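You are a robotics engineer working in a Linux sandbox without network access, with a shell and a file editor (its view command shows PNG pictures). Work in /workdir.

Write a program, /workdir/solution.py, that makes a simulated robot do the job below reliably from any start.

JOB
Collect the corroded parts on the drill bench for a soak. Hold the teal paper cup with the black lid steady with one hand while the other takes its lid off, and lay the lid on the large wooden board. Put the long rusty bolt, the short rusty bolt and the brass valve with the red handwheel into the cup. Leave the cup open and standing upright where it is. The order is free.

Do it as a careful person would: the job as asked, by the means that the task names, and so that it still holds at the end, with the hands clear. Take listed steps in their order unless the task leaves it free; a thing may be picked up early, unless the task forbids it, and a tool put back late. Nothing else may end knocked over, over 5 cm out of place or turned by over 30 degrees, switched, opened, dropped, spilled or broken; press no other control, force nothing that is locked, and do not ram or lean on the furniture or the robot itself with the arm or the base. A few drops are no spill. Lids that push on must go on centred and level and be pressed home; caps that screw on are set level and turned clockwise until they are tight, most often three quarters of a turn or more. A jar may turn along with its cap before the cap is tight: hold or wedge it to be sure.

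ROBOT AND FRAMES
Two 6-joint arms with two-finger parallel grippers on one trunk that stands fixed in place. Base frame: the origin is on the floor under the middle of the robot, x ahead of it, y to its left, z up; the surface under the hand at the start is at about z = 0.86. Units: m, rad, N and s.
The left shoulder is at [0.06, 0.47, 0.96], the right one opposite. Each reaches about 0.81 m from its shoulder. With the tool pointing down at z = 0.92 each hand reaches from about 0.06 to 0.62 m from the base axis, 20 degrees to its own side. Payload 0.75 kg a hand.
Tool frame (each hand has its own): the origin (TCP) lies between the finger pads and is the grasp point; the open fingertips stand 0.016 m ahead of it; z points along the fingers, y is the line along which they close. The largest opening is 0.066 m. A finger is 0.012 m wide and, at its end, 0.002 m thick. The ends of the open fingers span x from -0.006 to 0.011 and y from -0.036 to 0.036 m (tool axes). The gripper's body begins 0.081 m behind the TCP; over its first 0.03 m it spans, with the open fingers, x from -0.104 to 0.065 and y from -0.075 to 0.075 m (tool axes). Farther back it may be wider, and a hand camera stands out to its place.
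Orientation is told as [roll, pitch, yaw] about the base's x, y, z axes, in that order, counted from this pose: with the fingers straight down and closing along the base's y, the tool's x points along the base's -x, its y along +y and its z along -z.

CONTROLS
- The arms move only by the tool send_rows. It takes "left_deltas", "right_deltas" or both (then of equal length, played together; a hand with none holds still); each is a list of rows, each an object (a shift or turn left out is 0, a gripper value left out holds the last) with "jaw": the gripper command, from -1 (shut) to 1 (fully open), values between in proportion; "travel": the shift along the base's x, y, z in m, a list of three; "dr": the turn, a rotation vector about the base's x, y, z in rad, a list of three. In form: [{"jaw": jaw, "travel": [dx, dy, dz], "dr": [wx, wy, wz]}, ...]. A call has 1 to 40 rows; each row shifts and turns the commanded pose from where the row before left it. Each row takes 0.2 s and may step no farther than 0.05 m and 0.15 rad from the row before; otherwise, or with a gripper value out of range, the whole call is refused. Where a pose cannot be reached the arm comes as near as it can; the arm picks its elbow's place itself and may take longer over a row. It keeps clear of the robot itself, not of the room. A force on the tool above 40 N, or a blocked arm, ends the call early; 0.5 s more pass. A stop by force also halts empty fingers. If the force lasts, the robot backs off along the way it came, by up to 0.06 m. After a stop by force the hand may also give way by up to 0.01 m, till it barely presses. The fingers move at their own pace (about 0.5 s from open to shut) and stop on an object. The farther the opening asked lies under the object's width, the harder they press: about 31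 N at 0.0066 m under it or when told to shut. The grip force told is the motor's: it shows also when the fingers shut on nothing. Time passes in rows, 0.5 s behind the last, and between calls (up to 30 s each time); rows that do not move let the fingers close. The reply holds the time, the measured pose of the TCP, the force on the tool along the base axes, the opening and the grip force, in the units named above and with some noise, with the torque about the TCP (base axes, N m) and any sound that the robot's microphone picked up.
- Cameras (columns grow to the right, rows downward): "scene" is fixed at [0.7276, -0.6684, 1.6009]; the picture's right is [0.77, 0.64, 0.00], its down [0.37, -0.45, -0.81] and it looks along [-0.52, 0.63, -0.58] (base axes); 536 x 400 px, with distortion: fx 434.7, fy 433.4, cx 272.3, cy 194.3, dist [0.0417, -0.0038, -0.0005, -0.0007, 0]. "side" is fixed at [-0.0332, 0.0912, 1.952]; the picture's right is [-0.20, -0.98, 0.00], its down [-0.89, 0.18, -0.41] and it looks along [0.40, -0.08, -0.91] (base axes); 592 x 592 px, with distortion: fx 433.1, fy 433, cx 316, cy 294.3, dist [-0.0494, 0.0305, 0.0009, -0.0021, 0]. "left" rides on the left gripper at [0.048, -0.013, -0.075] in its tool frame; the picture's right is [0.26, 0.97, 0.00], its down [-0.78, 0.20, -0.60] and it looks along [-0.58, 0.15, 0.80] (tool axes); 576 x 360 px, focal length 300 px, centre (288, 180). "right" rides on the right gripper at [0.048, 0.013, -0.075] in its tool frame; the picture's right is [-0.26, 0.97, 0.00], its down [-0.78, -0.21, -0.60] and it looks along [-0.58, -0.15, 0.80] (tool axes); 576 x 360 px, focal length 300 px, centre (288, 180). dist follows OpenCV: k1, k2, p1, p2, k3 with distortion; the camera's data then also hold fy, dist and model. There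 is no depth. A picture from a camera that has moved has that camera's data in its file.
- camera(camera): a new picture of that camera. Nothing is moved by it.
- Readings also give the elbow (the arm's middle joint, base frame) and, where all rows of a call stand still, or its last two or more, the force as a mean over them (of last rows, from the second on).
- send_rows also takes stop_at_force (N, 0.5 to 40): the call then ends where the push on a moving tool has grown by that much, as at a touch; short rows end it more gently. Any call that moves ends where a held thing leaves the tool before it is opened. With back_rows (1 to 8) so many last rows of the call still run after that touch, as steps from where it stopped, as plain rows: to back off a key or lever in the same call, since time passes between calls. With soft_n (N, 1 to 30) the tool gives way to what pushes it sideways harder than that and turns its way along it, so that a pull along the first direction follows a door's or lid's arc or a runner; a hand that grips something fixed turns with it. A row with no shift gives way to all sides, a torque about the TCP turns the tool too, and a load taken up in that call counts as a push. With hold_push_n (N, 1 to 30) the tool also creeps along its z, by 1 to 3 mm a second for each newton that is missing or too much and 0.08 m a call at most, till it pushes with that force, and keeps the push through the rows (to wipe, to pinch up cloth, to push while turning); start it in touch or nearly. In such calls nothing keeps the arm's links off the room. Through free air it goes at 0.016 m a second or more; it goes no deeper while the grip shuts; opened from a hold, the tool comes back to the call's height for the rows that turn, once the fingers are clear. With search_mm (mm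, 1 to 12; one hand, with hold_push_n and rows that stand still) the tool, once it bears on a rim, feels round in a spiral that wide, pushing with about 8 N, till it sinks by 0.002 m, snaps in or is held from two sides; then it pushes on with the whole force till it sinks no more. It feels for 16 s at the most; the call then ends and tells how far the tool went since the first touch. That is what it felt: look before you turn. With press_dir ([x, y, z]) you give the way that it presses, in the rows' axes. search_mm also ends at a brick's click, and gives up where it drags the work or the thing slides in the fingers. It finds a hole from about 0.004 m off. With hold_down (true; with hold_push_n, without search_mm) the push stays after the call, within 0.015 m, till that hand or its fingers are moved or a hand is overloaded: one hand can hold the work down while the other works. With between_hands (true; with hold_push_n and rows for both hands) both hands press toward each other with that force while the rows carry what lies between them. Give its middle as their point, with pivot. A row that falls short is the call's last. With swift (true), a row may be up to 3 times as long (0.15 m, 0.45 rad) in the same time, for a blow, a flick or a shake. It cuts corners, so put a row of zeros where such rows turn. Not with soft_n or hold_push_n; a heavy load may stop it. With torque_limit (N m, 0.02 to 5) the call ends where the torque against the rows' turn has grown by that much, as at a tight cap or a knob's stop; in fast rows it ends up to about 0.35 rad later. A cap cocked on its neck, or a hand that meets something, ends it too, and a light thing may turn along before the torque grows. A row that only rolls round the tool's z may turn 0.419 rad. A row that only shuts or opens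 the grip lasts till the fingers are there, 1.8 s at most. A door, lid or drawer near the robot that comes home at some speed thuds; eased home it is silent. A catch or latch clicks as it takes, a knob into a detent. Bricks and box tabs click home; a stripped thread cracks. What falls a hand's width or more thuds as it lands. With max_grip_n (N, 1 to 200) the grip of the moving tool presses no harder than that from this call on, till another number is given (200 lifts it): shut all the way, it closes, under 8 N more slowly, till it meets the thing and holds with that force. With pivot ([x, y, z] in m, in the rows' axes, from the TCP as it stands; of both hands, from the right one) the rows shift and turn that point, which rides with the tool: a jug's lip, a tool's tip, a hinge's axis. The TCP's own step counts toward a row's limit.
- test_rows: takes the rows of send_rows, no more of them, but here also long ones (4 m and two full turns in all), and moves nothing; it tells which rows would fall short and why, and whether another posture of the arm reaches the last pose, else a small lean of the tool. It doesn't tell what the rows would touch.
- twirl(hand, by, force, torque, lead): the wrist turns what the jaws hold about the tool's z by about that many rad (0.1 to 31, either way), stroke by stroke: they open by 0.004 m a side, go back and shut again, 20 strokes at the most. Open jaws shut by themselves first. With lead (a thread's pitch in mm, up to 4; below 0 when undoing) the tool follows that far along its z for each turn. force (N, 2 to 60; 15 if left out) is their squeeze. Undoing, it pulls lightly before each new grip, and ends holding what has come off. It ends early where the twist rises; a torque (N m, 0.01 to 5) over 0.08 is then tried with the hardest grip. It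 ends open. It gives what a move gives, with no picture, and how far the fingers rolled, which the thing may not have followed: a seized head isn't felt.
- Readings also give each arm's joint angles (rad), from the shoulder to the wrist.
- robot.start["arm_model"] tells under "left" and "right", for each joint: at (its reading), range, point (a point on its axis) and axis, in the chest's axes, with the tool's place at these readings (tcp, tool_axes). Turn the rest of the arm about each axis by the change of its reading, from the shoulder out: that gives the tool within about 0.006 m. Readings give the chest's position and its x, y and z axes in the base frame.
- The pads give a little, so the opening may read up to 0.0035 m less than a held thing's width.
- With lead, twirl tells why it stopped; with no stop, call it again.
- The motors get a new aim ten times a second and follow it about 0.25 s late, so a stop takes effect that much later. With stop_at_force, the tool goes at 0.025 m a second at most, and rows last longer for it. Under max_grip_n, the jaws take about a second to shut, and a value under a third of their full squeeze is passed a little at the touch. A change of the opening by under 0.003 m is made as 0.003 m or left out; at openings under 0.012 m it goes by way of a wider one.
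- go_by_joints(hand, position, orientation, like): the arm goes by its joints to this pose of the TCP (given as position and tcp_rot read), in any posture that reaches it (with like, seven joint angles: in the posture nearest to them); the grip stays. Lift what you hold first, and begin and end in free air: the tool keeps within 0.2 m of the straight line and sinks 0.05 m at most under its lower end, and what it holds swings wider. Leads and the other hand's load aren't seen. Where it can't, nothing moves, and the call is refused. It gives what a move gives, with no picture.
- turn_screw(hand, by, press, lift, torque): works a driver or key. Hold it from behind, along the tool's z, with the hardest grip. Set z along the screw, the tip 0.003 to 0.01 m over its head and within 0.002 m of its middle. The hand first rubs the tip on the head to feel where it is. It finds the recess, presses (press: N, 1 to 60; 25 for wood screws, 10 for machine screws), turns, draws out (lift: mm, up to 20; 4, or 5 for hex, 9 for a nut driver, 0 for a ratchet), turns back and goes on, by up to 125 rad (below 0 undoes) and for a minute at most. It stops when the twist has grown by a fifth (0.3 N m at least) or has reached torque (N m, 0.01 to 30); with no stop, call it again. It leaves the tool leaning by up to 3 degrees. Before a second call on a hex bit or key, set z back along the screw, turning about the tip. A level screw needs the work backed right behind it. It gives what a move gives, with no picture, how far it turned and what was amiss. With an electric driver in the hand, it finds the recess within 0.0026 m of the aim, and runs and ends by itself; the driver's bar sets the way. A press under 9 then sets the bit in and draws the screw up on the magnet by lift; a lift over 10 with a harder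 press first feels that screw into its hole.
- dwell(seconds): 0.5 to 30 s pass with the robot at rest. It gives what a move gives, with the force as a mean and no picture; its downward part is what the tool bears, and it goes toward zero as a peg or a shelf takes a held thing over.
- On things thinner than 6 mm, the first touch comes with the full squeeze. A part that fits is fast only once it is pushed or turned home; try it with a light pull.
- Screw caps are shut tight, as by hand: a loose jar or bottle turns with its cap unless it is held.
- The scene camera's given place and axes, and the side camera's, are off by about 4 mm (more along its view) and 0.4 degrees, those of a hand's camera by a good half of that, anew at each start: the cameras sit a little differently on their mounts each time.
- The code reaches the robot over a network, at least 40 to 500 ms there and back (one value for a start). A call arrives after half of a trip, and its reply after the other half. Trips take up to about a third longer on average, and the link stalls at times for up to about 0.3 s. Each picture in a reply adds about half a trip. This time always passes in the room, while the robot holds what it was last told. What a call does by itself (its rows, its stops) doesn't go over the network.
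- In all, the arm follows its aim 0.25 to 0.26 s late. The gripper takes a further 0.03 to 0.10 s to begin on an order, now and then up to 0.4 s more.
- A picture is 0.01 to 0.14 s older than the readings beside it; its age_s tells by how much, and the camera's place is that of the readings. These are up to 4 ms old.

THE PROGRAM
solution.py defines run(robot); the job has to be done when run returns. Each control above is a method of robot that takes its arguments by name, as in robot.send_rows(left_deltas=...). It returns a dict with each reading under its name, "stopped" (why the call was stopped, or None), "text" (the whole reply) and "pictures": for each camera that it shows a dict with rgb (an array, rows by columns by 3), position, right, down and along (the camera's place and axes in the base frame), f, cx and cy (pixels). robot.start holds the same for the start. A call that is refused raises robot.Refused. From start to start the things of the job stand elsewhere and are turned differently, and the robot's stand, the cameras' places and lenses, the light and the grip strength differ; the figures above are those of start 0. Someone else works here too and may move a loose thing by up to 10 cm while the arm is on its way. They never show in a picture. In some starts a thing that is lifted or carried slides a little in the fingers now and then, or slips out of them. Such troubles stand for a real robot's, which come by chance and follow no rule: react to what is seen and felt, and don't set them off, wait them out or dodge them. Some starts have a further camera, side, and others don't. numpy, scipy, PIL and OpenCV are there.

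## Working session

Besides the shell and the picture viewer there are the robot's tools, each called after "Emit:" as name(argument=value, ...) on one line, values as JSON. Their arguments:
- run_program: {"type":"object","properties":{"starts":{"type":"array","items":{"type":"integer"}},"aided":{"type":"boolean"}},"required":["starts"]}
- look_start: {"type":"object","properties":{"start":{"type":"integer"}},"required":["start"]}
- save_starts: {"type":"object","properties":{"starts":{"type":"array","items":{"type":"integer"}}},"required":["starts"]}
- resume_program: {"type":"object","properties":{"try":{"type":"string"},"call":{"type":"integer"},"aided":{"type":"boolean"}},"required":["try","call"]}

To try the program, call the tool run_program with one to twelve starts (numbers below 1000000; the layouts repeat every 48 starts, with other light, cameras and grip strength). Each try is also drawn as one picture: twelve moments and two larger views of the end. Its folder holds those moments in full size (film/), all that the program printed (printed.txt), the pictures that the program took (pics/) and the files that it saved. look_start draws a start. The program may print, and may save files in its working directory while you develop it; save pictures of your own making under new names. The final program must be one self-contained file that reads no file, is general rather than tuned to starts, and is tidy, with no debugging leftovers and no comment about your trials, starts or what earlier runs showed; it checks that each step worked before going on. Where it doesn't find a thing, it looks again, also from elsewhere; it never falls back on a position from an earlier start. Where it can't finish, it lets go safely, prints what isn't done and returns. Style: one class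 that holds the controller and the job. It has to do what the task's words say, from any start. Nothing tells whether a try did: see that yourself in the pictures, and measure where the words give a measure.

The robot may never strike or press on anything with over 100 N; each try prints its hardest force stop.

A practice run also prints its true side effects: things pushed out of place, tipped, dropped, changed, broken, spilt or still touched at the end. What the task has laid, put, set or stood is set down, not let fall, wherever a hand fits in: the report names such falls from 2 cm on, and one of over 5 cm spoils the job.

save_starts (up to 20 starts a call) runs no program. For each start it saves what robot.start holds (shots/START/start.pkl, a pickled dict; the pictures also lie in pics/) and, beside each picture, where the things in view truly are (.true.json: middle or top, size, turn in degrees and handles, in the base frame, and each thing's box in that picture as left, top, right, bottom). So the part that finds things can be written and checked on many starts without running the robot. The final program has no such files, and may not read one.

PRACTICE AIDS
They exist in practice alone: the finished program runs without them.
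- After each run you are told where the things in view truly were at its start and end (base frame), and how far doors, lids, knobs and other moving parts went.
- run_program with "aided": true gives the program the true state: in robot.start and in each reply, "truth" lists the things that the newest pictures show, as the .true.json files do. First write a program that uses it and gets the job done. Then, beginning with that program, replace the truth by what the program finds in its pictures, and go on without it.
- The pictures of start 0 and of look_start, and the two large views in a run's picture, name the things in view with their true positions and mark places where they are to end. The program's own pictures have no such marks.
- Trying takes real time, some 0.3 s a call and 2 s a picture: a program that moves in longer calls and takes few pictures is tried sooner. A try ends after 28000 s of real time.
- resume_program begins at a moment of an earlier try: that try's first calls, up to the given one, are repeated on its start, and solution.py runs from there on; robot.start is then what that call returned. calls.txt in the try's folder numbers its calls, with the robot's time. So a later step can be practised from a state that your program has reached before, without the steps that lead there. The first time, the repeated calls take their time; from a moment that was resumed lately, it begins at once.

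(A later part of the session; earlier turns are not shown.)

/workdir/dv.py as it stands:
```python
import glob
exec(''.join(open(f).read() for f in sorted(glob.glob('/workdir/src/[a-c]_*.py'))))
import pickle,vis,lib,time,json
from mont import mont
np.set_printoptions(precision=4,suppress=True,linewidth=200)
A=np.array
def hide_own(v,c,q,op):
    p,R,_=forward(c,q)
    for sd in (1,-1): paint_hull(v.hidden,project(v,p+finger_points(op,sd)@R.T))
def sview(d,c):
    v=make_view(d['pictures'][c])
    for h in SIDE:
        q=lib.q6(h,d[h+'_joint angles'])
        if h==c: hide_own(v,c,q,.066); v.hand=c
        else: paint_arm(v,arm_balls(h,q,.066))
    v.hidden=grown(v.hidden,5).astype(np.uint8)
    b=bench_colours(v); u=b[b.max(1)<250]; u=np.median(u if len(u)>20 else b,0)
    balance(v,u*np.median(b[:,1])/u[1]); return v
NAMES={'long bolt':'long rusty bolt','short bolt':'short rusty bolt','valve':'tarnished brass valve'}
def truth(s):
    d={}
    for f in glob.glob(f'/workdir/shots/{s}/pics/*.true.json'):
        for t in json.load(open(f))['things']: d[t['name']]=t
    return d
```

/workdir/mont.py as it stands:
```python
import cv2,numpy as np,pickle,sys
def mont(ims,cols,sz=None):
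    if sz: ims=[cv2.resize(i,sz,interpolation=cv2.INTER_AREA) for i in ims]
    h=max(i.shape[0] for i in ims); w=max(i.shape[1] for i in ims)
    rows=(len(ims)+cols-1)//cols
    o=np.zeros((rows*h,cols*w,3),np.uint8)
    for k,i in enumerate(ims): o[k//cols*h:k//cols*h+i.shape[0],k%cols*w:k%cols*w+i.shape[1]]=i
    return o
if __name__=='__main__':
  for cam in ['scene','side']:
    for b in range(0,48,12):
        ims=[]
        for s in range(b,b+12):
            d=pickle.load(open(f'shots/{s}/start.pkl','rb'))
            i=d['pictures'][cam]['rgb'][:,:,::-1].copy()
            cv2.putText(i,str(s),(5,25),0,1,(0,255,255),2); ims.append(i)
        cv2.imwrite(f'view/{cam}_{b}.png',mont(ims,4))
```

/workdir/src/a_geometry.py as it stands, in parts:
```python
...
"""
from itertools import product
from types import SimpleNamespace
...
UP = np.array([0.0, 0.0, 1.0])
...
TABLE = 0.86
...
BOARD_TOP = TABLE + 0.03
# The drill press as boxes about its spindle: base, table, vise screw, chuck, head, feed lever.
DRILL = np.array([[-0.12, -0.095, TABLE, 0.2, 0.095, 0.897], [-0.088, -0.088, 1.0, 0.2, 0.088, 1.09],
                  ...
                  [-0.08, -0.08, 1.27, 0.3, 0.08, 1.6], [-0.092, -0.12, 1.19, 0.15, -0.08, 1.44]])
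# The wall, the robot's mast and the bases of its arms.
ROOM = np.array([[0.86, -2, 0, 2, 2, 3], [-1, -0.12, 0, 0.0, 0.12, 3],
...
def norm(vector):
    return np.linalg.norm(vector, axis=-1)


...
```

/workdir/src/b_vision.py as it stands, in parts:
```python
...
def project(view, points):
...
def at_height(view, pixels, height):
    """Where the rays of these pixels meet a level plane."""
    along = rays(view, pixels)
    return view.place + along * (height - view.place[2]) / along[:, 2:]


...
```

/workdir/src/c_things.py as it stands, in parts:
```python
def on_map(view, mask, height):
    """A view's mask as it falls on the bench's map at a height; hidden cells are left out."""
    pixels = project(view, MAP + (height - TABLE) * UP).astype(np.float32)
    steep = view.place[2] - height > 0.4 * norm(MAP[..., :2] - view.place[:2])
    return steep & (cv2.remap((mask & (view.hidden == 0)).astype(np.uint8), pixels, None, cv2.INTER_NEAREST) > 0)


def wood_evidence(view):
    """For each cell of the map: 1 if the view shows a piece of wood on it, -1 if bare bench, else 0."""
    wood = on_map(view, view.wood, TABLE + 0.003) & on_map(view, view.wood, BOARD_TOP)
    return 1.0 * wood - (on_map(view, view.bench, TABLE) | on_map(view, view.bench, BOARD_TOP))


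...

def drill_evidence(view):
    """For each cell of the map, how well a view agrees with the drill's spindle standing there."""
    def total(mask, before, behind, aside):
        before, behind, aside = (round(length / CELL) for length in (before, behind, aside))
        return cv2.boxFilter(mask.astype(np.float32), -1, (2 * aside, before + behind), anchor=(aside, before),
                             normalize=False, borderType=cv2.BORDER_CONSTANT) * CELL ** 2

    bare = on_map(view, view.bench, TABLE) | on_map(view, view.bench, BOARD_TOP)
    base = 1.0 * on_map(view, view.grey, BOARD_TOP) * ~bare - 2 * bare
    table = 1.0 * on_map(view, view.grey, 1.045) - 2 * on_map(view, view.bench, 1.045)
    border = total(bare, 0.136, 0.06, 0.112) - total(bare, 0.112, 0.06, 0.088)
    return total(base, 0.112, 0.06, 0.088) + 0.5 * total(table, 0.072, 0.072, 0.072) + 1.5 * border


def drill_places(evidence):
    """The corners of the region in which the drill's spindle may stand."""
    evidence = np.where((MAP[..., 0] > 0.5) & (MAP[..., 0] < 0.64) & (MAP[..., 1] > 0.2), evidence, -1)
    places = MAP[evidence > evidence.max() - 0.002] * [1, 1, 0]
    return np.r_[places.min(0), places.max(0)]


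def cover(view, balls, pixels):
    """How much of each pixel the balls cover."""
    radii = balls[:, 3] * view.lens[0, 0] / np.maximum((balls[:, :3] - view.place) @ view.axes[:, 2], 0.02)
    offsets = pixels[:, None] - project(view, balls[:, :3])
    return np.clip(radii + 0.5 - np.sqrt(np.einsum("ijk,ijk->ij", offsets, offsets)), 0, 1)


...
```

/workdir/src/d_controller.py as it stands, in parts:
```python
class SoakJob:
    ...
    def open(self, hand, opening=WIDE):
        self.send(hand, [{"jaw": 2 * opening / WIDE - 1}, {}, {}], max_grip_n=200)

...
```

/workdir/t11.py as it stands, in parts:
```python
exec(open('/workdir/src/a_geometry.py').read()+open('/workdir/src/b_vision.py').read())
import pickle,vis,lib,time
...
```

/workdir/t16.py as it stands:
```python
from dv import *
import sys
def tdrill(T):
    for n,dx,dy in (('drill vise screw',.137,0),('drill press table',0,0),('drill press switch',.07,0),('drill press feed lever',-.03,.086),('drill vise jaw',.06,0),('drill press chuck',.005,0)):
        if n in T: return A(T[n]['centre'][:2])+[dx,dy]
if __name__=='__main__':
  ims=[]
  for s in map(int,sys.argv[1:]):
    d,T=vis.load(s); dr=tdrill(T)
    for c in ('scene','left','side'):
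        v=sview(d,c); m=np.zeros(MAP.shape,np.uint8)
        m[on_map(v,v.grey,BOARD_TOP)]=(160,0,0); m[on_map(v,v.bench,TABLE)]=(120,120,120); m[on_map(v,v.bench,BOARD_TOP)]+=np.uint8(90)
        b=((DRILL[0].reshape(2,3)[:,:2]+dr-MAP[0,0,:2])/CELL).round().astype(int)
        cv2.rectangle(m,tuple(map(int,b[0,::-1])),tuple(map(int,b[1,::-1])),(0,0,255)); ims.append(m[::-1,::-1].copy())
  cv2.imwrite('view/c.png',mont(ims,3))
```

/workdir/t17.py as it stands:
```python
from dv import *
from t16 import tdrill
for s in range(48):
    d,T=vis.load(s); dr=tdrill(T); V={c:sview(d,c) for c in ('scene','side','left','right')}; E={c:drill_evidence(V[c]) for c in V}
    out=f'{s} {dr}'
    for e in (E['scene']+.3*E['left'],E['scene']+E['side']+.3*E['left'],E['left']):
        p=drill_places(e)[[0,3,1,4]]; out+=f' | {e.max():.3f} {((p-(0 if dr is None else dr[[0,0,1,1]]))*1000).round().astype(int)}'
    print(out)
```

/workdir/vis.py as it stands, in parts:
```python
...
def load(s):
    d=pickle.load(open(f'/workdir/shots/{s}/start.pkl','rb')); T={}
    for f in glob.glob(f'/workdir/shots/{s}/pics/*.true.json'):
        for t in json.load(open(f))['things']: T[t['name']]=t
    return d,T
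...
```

View /workdir/view/c.png

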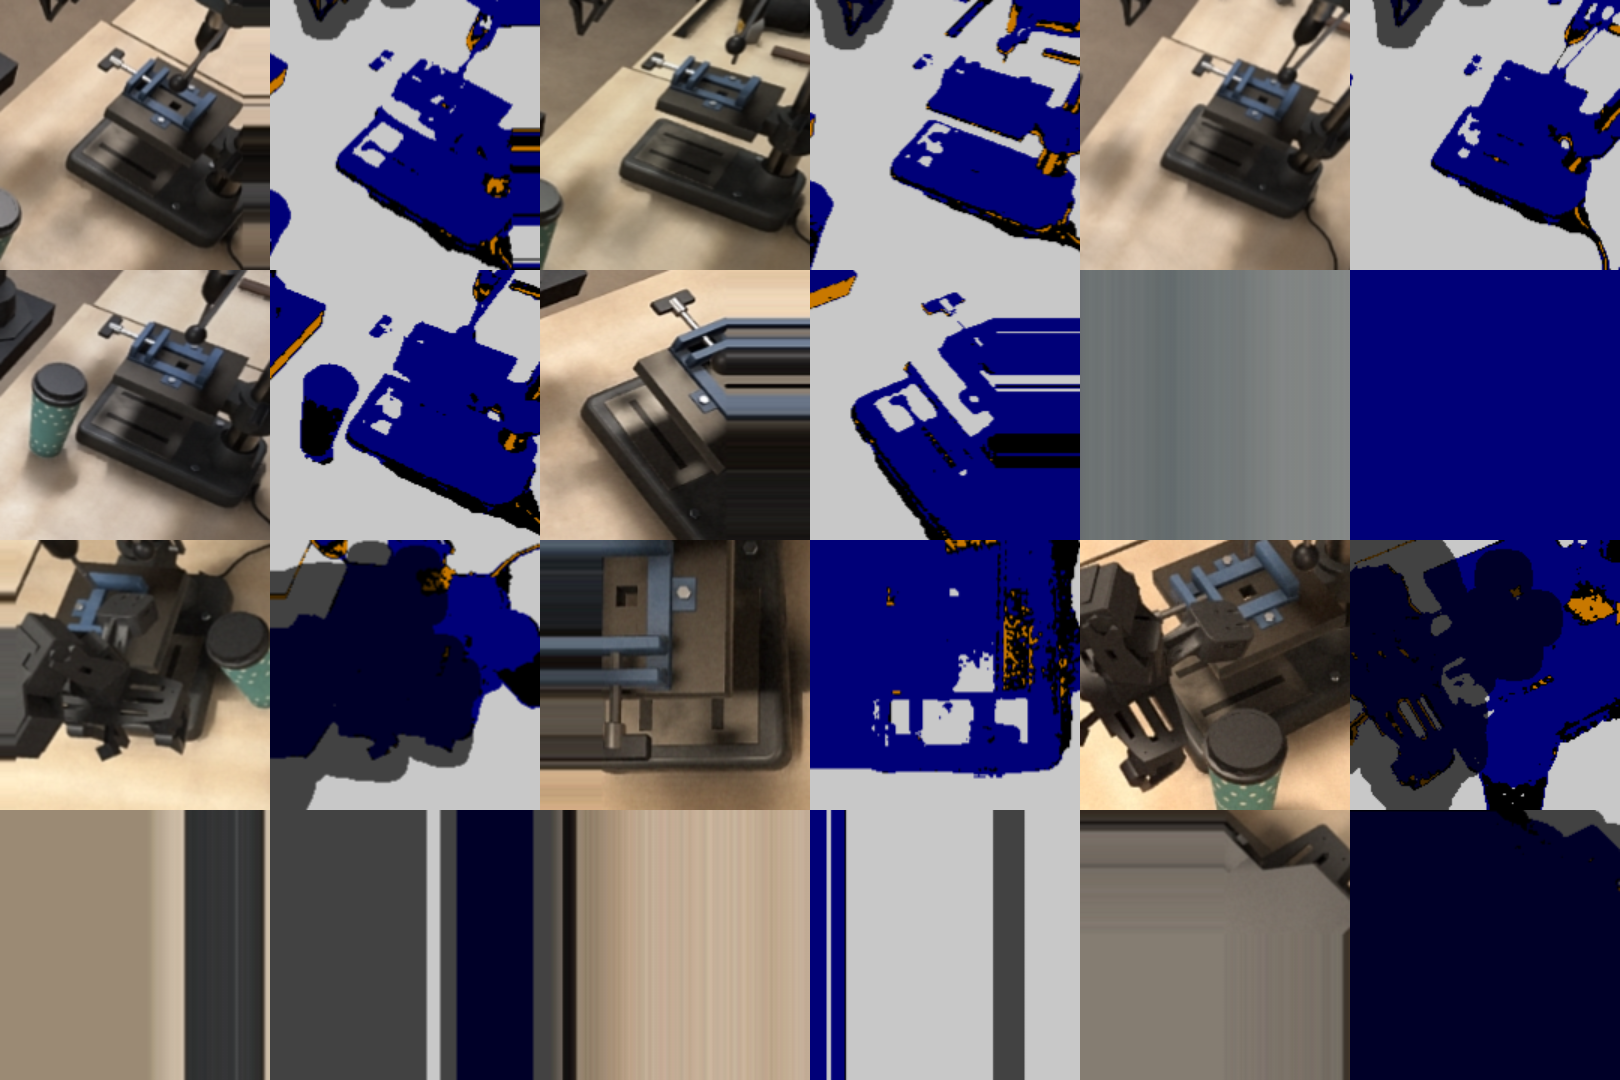

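```bash
cd /workdir && python - <<'E'
s=open('src/c_things.py').read()
a=s.index('    bare = on_map(view, view.bench, TABLE) | on_map(view, view.bench, BOARD_TOP)\n    base'); b=s.index('def drill_places')
s=s[:a]+'''    front, sunny = MAP[..., 0] < 0.6, view.bench & (view.light > -0.45)
    base, table = (closed(on_map(view, view.grey, height), 0.06) for height in (BOARD_TOP, 1.045))
    bare = (on_map(view, sunny, TABLE) | on_map(view, sunny, BOARD_TOP)) & ~base & front
    border = total(bare, 0.136, 0.1, 0.112) - total(bare, 0.112, 0.1, 0.088)
    return (total(base * front - 2.0 * bare, 0.112, 0.1, 0.088) + 1.5 * border
            + total(front * (0.5 * table - on_map(view, sunny, 1.045) * ~table), 0.072, 0.1, 0.072))


'''+s[b:]
s=s.replace('''def wood_evidence''','''def closed(mask, gap):
    """A mask on the map with its gaps up to this width filled."""
    return cv2.morphologyEx(mask.astype(np.uint8), cv2.MORPH_CLOSE, np.ones((int(gap / CELL) | 1,) * 2)) > 0


def wood_evidence''')
open('src/c_things.py','w').write(s)
E
python t17.py
```

```text
0 [0.59  0.455] | 0.051 [-26 -14  -3  41] | 0.089 [-22 -18 -31  -7] | 0.045 [-38 -26   1  13]
1 None | 0.051 [540 548 648 672] | 0.051 [540 548 648 672] | 0.012 [556 568 656 748]
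2 [0.59  0.355] | 0.052 [-34 -22  13  25] | 0.092 [-26 -18  13  21] | 0.027 [-66 -18  21  33]
3 [0.54  0.455] | 0.058 [-36 -16  -3  33] | 0.073 [-32 -20 -27 -11] | 0.054 [-24  -8  21  29]
4 [0.59  0.455] | 0.057 [-46 -34 -23   1] | 0.060 [-46 -34 -35  -7] | 0.043 [-26 -14   5  21]
5 [0.54  0.505] | 0.059 [-40 -32 -29 -13] | 0.082 [-40 -32 -33 -21] | 0.024 [-40 -36 -29 -13]
6 [0.59  0.555] | 0.013 [-42  -2 -15  41] | 0.047 [-18  -6 -31 -11] | 0.040 [-22 -10  -3  17]
7 [0.59  0.455] | 0.013 [-38  -2  17  57] | 0.022 [-22  -2 -35 -15] | 0.042 [-22 -10  29  49]
8 [0.54  0.505] | 0.017 [-40  -8 -37   3] | 0.043 [-24 -12 -33 -21] | 0.057 [-28 -20 -21  -9]
9 [0.59  0.555] | 0.024 [ -6   6 -59 -15] | 0.030 [-14   2 -51 -19] | 0.008 [-38  46 -99 173]
10 None | 0.039 [564 588 672 688] | 0.059 [572 580 624 644] | 0.022 [516 536 400 428]
11 None | 0.027 [628 636 536 624] | 0.041 [628 632 572 592] | 0.008 [540 608 464 728]
12 [0.54  0.505] | 0.066 [-32 -16  -9  19] | 0.067 [-28 -12 -41  15] | 0.060 [-40 -28  -5  23]
13 [0.59  0.505] | 0.046 [-10   2 -29  15] | 0.046 [-10   2 -29  15] | 0.047 [-42 -30 -25 -17]
14 [0.54  0.705] | 0.056 [-12   0 -33  -9] | 0.062 [-12   0 -33 -25] | 0.024 [-28 -12 -17  -5]
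15 [0.54  0.555] | 0.062 [ -8   4 -51  13] | 0.062 [ -8   4 -51  13] | 0.049 [-16   0 -27   1]
16 [0.59  0.455] | 0.014 [-70 -22  -7  25] | 0.051 [-90 -26 -15  21] | 0.047 [-50 -34   5  17]
17 [0.54  0.505] | 0.059 [-12  -8 -29  23] | 0.067 [-12  -4 -49 -17] | 0.030 [ -16   68 -109    3]
18 [0.59  0.505] | 0.052 [-22 -10 -29  19] | 0.052 [-22 -10 -29  19] | 0.044 [-26 -14  -9  19]
19 [0.59  0.555] | 0.012 [-46  -6 -31  25] | 0.052 [-26 -14 -27  -7] | 0.042 [-30 -14 -19  13]
20 [0.54  0.505] | 0.018 [-40 -20 -13  35] | 0.070 [-32 -20 -25   7] | 0.060 [-40 -28  -5  23]
21 [0.59  0.455] | 0.016 [-78 -22 -43  -7] | 0.045 [-30 -14 -39 -19] | 0.040 [-58 -34 -35 -19]
22 [0.59  0.505] | 0.048 [-18  -2  -1  23] | 0.075 [-30 -10 -25  -9] | 0.048 [-50 -30  -9   3]
23 [0.59  0.455] | 0.046 [-10  -2 -39   5] | 0.085 [-10  -2 -19  -3] | 0.043 [-58 -34 -23  -7]
24 [0.54  0.405] | 0.061 [-28  -8   7  27] | 0.106 [-36 -16 -33   3] | 0.050 [-40 -20  27  35]
25 [0.54  0.305] | 0.063 [-40 -36  -1  19] | 0.093 [-40 -28 -41 -29] | 0.015 [-16   0  -5  11]
26 [0.54  0.455] | 0.068 [-40 -28 -39 -23] | 0.101 [-40 -32 -35 -27] | 0.051 [-40 -28 -71 -31]
27 [0.54  0.505] | 0.079 [-40 -36 -45 -29] | 0.099 [-40 -36 -37 -25] | 0.059 [-40 -24 -29 -17]
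28 [0.59  0.505] | 0.051 [-18 -10   3  23] | 0.086 [-14 -10 -25  15] | 0.041 [-22 -10  15  39]
29 [0.54  0.505] | 0.043 [ -40  -20 -269 -245] | 0.071 [-24 -16 -29 -17] | 0.056 [-32 -16 -17   7]
30 [0.54  0.455] | 0.018 [-40   8   1  29] | 0.061 [-36 -20 -39 -19] | 0.052 [-20  -4  17  25]
31 [0.59  0.455] | 0.057 [-38 -30  -3  17] | 0.078 [-38 -30 -27  -3] | 0.042 [-26 -14  -3   9]
32 [0.54  0.505] | 0.060 [-32 -20 -49  27] | 0.063 [-32 -20 -45  27] | 0.038 [ -36    4 -173 -161]
33 [0.59  0.355] | 0.047 [-90 -42 533 561] | 0.078 [-62 -42 -27 -11] | 0.026 [-90 -26  13  25]
34 [0.54  0.505] | 0.068 [-20 -12 -37  19] | 0.068 [-20 -12 -37  19] | 0.058 [-32 -20 -13  15]
35 [0.59  0.355] | 0.050 [-38 -30   1  21] | 0.058 [-38 -26 -27   5] | 0.020 [-62  -2  -3   9]
36 None | 0.029 [620 628 440 516] | 0.050 [624 632 468 516] | 0.011 [604 636 200 208]
37 [0.54  0.555] | 0.059 [-24  -8 -59 -39] | 0.084 [-20  -8 -55 -39] | 0.049 [ -40  -24 -119 -103]
38 [0.54  0.505] | 0.028 [-40 -12 -13  -1] | 0.072 [-28 -16 -29  -9] | 0.059 [-36 -24 -21  -5]
39 [0.59  0.505] | 0.046 [-90 -62   3  19] | 0.076 [-82 -54 -37  -9] | 0.031 [ -58    6 -113  -93]
40 [0.59  0.505] | 0.027 [-46  -6 -21  -5] | 0.066 [-26 -14 -25  -9] | 0.043 [-30 -14  -9  27]
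41 [0.54  0.305] | 0.053 [-40 -28 -25  35] | 0.104 [-40 -24 -29 -21] | 0.018 [-20   8  15  27]
42 [0.54  0.505] | 0.026 [-40 -16 -41   7] | 0.056 [-36 -16 -41 -25] | 0.058 [-40 -24 -25  -9]
43 [0.59  0.505] | 0.049 [-22  -6 -37  11] | 0.073 [-14 -10 -29 -17] | 0.054 [-58 -46 -13  -1]
44 [0.54  0.405] | 0.062 [-40 -28 -41 -33] | 0.105 [-40 -20 -37 -21] | 0.033 [-40 -28 -81 -57]
45 [0.54  0.505] | 0.063 [-28 -12 -29 -13] | 0.067 [-28 -12 -29 -17] | 0.058 [-28 -16 -13  11]
46 [0.54  0.405] | 0.069 [-40 -24  15  23] | 0.118 [-40 -28  15  23] | 0.051 [-40 -20  31  35]
47 [0.54  0.405] | 0.032 [-40 -24 -25  -9] | 0.047 [-40 -36 -21 -13] | 0.043 [-40 -24  -5   7]
```

```bash
cd /workdir && python - <<'E'
s=open('src/c_things.py').read()
a=s.index('def drill_evidence'); b=s.index('def cover(')
s=s[:a]+'''def drill_evidence(view):
    """How much more dark than bright bench the drill's outline would cover at each of its places (m2)."""
    votes = ((1.0 * view.grey - (view.bench & (view.light > -0.3))) * (view.hidden == 0))[::4, ::4]
    ground = at_height(view, 4 * np.argwhere(np.ones_like(votes))[:, ::-1], TABLE)
    on_bench = ((ground - view.place) @ view.axes[:, 2] > 0) & np.all(np.abs(ground[:, :2] - [0.57, 0.5]) < [0.24, 0.6], 1)
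    votes *= on_bench.reshape(votes.shape)
    corners = np.array([list(product(*box.reshape(2, 3).T)) for box in DRILL[:3]])
    covered = [votes[reduce(paint_hull, boxes, np.zeros(votes.shape, np.uint8)) > 0].sum()
               for boxes in project(view, DRILL_PLACES[:, None, None] + corners) / 4]
    return covered * (4 * norm(DRILL_PLACES + TABLE * UP - view.place) / view.lens[0, 0]) ** 2


'''+s[b:]
open('src/c_things.py','w').write(s)
s=open('src/a_geometry.py').read()
a=s.index('# The drill press as boxes'); b=s.index("# The wall, the robot's")
s=s[:a]+'''# The drill press as boxes about its spindle: base, table, vise, vise screw, chuck, head, feed lever.
DRILL = np.array([[-0.12, -0.095, TABLE, 0.2, 0.095, 0.897], [-0.085, -0.085, 1.025, 0.085, 0.085, 1.05],
                  [-0.08, -0.04, 1.0, 0.2, 0.04, 1.09], [-0.148, -0.032, 1.038, -0.08, 0.032, 1.102],
                  [-0.03, -0.03, 1.09, 0.2, 0.03, 1.3], [-0.08, -0.08, 1.27, 0.3, 0.08, 1.6],
                  [-0.092, -0.12, 1.19, 0.15, -0.08, 1.44]])
DRILL_PLACES = np.array(list(product(np.arange(0.52, 0.62, 0.01), np.arange(0.2, 0.9, 0.01), [0])))
'''+s[b:]
s=s.replace('from itertools import product','from functools import reduce\nfrom itertools import product')
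open('src/a_geometry.py','w').write(s)
E
cat > t17.py <<'E'
from dv import *
from t16 import tdrill
for s in range(48):
    d,T=vis.load(s); dr=tdrill(T); V={c:sview(d,c) for c in ('scene','side','left')}; t0=time.time(); E={c:drill_evidence(V[c]) for c in V}
    out=f'{s} {dr} {time.time()-t0:.1f}'
    for e in (E['scene'],E['side'],E['left'],E['scene']+E['left']):
        P=DRILL_PLACES[e>e.max()-.001]; p=np.r_[P.min(0),P.max(0)][[0,3,1,4]]; out+=f' | {e.max():.3f} {((p-(0 if dr is None else dr[[0,0,1,1]]))*1000).round().astype(int)}'
    print(out)
E
python t17.py
```

```text
0 [0.59  0.455] 0.1 | 0.053 [ 0  0 25 25] | 0.071 [ 0 10 -5 -5] | 0.053 [ 0  0 -5 -5] | 0.100 [0 0 5 5]
1 None 0.1 | 0.039 [550 560 720 720] | 0.000 [520 610 460 890] | 0.009 [580 590 710 790] | 0.042 [560 590 700 730]
2 [0.59  0.355] 0.1 | 0.054 [ 0 20 -5  5] | 0.073 [10 10 -5 -5] | 0.030 [ 0 20  5 15] | 0.082 [ 0 20  5  5]
3 [0.54  0.455] 0.1 | 0.075 [-20   0 -15  -5] | 0.018 [-20   0 -15   5] | 0.063 [10 10 15 15] | 0.133 [10 10 15 15]
4 [0.59  0.455] 0.1 | 0.057 [-10   0 -35 -25] | 0.002 [-70  20 -25  -5] | 0.049 [10 10 -5  5] | 0.102 [ 10  10 -15  -5]
5 [0.54  0.505] 0.1 | 0.045 [-20 -10 -45 -35] | 0.023 [-10   0  -5   5] | 0.017 [-20 -20  -5  15] | 0.058 [-20 -20 -25 -15]
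6 [0.59  0.555] 0.1 | 0.000 [ -70   20 -105  335] | 0.029 [ 0 10 -5 -5] | 0.049 [10 20 15 25] | 0.049 [10 20 15 25]
7 [0.59  0.455] 0.1 | 0.000 [-70  20 -25 435] | 0.019 [-10  20 -15  -5] | 0.046 [20 20 35 35] | 0.046 [20 20 35 35]
8 [0.54  0.505] 0.1 | 0.000 [ -20   70 -105  385] | 0.020 [-10   0 -15   5] | 0.064 [  0   0 -25 -25] | 0.064 [  0   0 -25 -25]
9 [0.59  0.555] 0.1 | 0.006 [10 20 -5 65] | 0.005 [-10  10 -25  15] | 0.002 [ 10  20 -35  25] | 0.007 [ 10  20 -15  25]
10 None 0.1 | 0.054 [570 610 650 660] | 0.029 [590 600 660 670] | 0.007 [590 590 690 800] | 0.059 [580 590 660 680]
11 None 0.1 | 0.040 [610 610 620 620] | 0.000 [580 610 610 890] | 0.003 [600 610 560 610] | 0.041 [610 610 620 620]
12 [0.54  0.505] 0.1 | 0.073 [  0   0 -15   5] | 0.000 [-20  70 -75 385] | 0.063 [-10   0   5  15] | 0.135 [0 0 5 5]
13 [0.59  0.505] 0.1 | 0.066 [20 20 15 15] | 0.000 [ -70   20 -125  385] | 0.053 [-10   0 -35 -25] | 0.113 [ 10  10 -25 -25]
14 [0.54  0.705] 0.1 | 0.056 [10 10 15 35] | 0.021 [-20 -10 -15  -5] | 0.021 [ 0 70  5 25] | 0.077 [10 10 15 15]
15 [0.54  0.555] 0.1 | 0.068 [ 10  10 -25  15] | 0.000 [ -20   70 -185  335] | 0.056 [20 30 -5  5] | 0.123 [10 20 -5  5]
16 [0.59  0.455] 0.1 | 0.000 [-70  20 -75 435] | 0.039 [-10   0  -5   5] | 0.053 [-10 -10  -5  -5] | 0.053 [-10 -10  -5  -5]
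17 [0.54  0.505] 0.1 | 0.050 [  0   0 -25 -25] | 0.020 [ 60  70 -85 -55] | 0.033 [ 60  70 -65 -35] | 0.076 [  0  10 -25  -5]
18 [0.59  0.505] 0.1 | 0.099 [ 0  0 -5  5] | 0.000 [ -70   20 -185  385] | 0.051 [10 20 -5  5] | 0.148 [10 10 -5  5]
19 [0.59  0.555] 0.1 | 0.000 [ -70   20 -145  335] | 0.046 [ 0  0 -5  5] | 0.050 [10 10 -5  5] | 0.050 [10 10 -5  5]
20 [0.54  0.505] 0.1 | 0.000 [-20  70 -85 385] | 0.064 [-10 -10  -5  15] | 0.062 [-10 -10   5  15] | 0.062 [-10 -10   5  15]
21 [0.59  0.455] 0.1 | 0.000 [ -70   20 -115  435] | 0.047 [-10   0 -15  15] | 0.043 [-10  10 -45 -35] | 0.043 [-10  10 -45 -35]
22 [0.59  0.505] 0.1 | 0.065 [10 20 -5 15] | 0.058 [-10  20 -15   5] | 0.052 [-10  10 -15  -5] | 0.115 [10 10 -5 -5]
23 [0.59  0.455] 0.1 | 0.066 [ 10  10 -25  15] | 0.069 [10 20 -5  5] | 0.044 [-20   0 -35 -25] | 0.107 [  0  10 -25 -15]
24 [0.54  0.405] 0.1 | 0.057 [  0  10 -25  -5] | 0.055 [-10 -10 -15   5] | 0.046 [ 0 10 15 15] | 0.099 [ 0 10 15 15]
25 [0.54  0.305] 0.1 | 0.040 [  0  20 -15   5] | 0.023 [  0  10 -25   5] | 0.012 [ 10  20 -25 -15] | 0.051 [ 10  20 -15  -5]
26 [0.54  0.455] 0.1 | 0.074 [-20 -20 -15  -5] | 0.056 [  0  10 -15  -5] | 0.054 [-10 -10 -85 -45] | 0.122 [-10 -10 -15 -15]
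27 [0.54  0.505] 0.1 | 0.049 [-10   0  -5  -5] | 0.028 [-10  10 -15   5] | 0.063 [-10   0 -25 -25] | 0.109 [-10   0 -25 -15]
28 [0.59  0.505] 0.1 | 0.071 [  0  10 -15 -15] | 0.052 [  0  10 -15   5] | 0.050 [20 20 35 35] | 0.114 [10 20 35 35]
29 [0.54  0.505] 0.1 | 0.026 [ -20  -20 -185 -185] | 0.065 [ 0 10 -5  5] | 0.048 [  0  10 -15  -5] | 0.048 [  0  10 -15  -5]
30 [0.54  0.455] 0.1 | 0.000 [ -20   70 -205  435] | 0.049 [-10  10 -25  -5] | 0.059 [20 20  5  5] | 0.059 [20 20  5  5]
31 [0.59  0.455] 0.1 | 0.054 [-10  10 -25  -5] | 0.032 [-10  10 -15   5] | 0.049 [ 10  10 -15  -5] | 0.102 [10 10 -5 -5]
32 [0.54  0.505] 0.1 | 0.046 [-10   0 -25   5] | 0.015 [-20 -10 -15  -5] | 0.023 [  60   70 -135 -115] | 0.059 [-10   0   5   5]
33 [0.59  0.355] 0.1 | 0.062 [-30   0 -25 -15] | 0.053 [-20   0  55  75] | 0.028 [-10  20   5   5] | 0.086 [-10   0  -5   5]
34 [0.54  0.505] 0.1 | 0.070 [  0   0 -15   5] | 0.000 [ -20   70 -105  385] | 0.065 [ 0 10 -5 -5] | 0.135 [ 0  0 -5 -5]
35 [0.59  0.355] 0.1 | 0.054 [-10   0 -15  -5] | 0.007 [-10  10  -5  15] | 0.023 [ 20  20 -15  -5] | 0.074 [  0  10 -15  -5]
36 None 0.1 | 0.048 [610 610 510 510] | 0.041 [600 610 490 510] | 0.007 [550 610 490 530] | 0.055 [610 610 510 510]
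37 [0.54  0.555] 0.1 | 0.056 [  0  10 -25  -5] | 0.037 [-20  20 -15   5] | 0.032 [ 20  70 -95 -75] | 0.083 [  0   0 -35 -15]
38 [0.54  0.505] 0.1 | 0.007 [ -20   50 -105    5] | 0.064 [  0  10 -15  -5] | 0.063 [-10   0 -25 -15] | 0.069 [  0   0 -25 -15]
39 [0.59  0.505] 0.1 | 0.031 [ 0 10  5 35] | 0.065 [-50 -20  -5   5] | 0.039 [ 20  20 -75 -45] | 0.063 [ 10  20 -25  -5]
40 [0.59  0.505] 0.1 | 0.039 [  0  20 -25   5] | 0.042 [  0  10 -15   5] | 0.052 [10 10  5  5] | 0.089 [10 10  5  5]
41 [0.54  0.305] 0.1 | 0.086 [-20 -20   5   5] | 0.074 [-10 -10  -5  -5] | 0.018 [20 30  5  5] | 0.096 [ 0  0 15 15]
42 [0.54  0.505] 0.2 | 0.000 [ -20   70 -205  385] | 0.051 [  0  20 -25  -5] | 0.063 [-10   0 -25 -15] | 0.063 [-10   0 -25 -15]
43 [0.59  0.505] 0.2 | 0.084 [ 0  0 25 25] | 0.019 [  0  10 -15  -5] | 0.054 [-20 -20 -15  -5] | 0.131 [-10   0 -15  -5]
44 [0.54  0.405] 0.1 | 0.055 [-20 -10  -5  35] | 0.050 [ 0 10 -5  5] | 0.026 [  0  50 -45 -25] | 0.077 [-10  10 -25  -5]
45 [0.54  0.505] 0.1 | 0.040 [  0   0 -15  15] | 0.000 [-20  70 -75 385] | 0.063 [ 0 10 -5 -5] | 0.103 [ 0  0 -5 -5]
46 [0.54  0.405] 0.2 | 0.058 [-20 -10  -5  15] | 0.058 [-20 -10  95 125] | 0.048 [ 0 20 15 15] | 0.103 [-10 -10  15  15]
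47 [0.54  0.405] 0.1 | 0.018 [-20   0  -5  -5] | 0.005 [-20 -20 -15   5] | 0.039 [-10  20 -15 -15] | 0.055 [-20  10 -15  -5]
```

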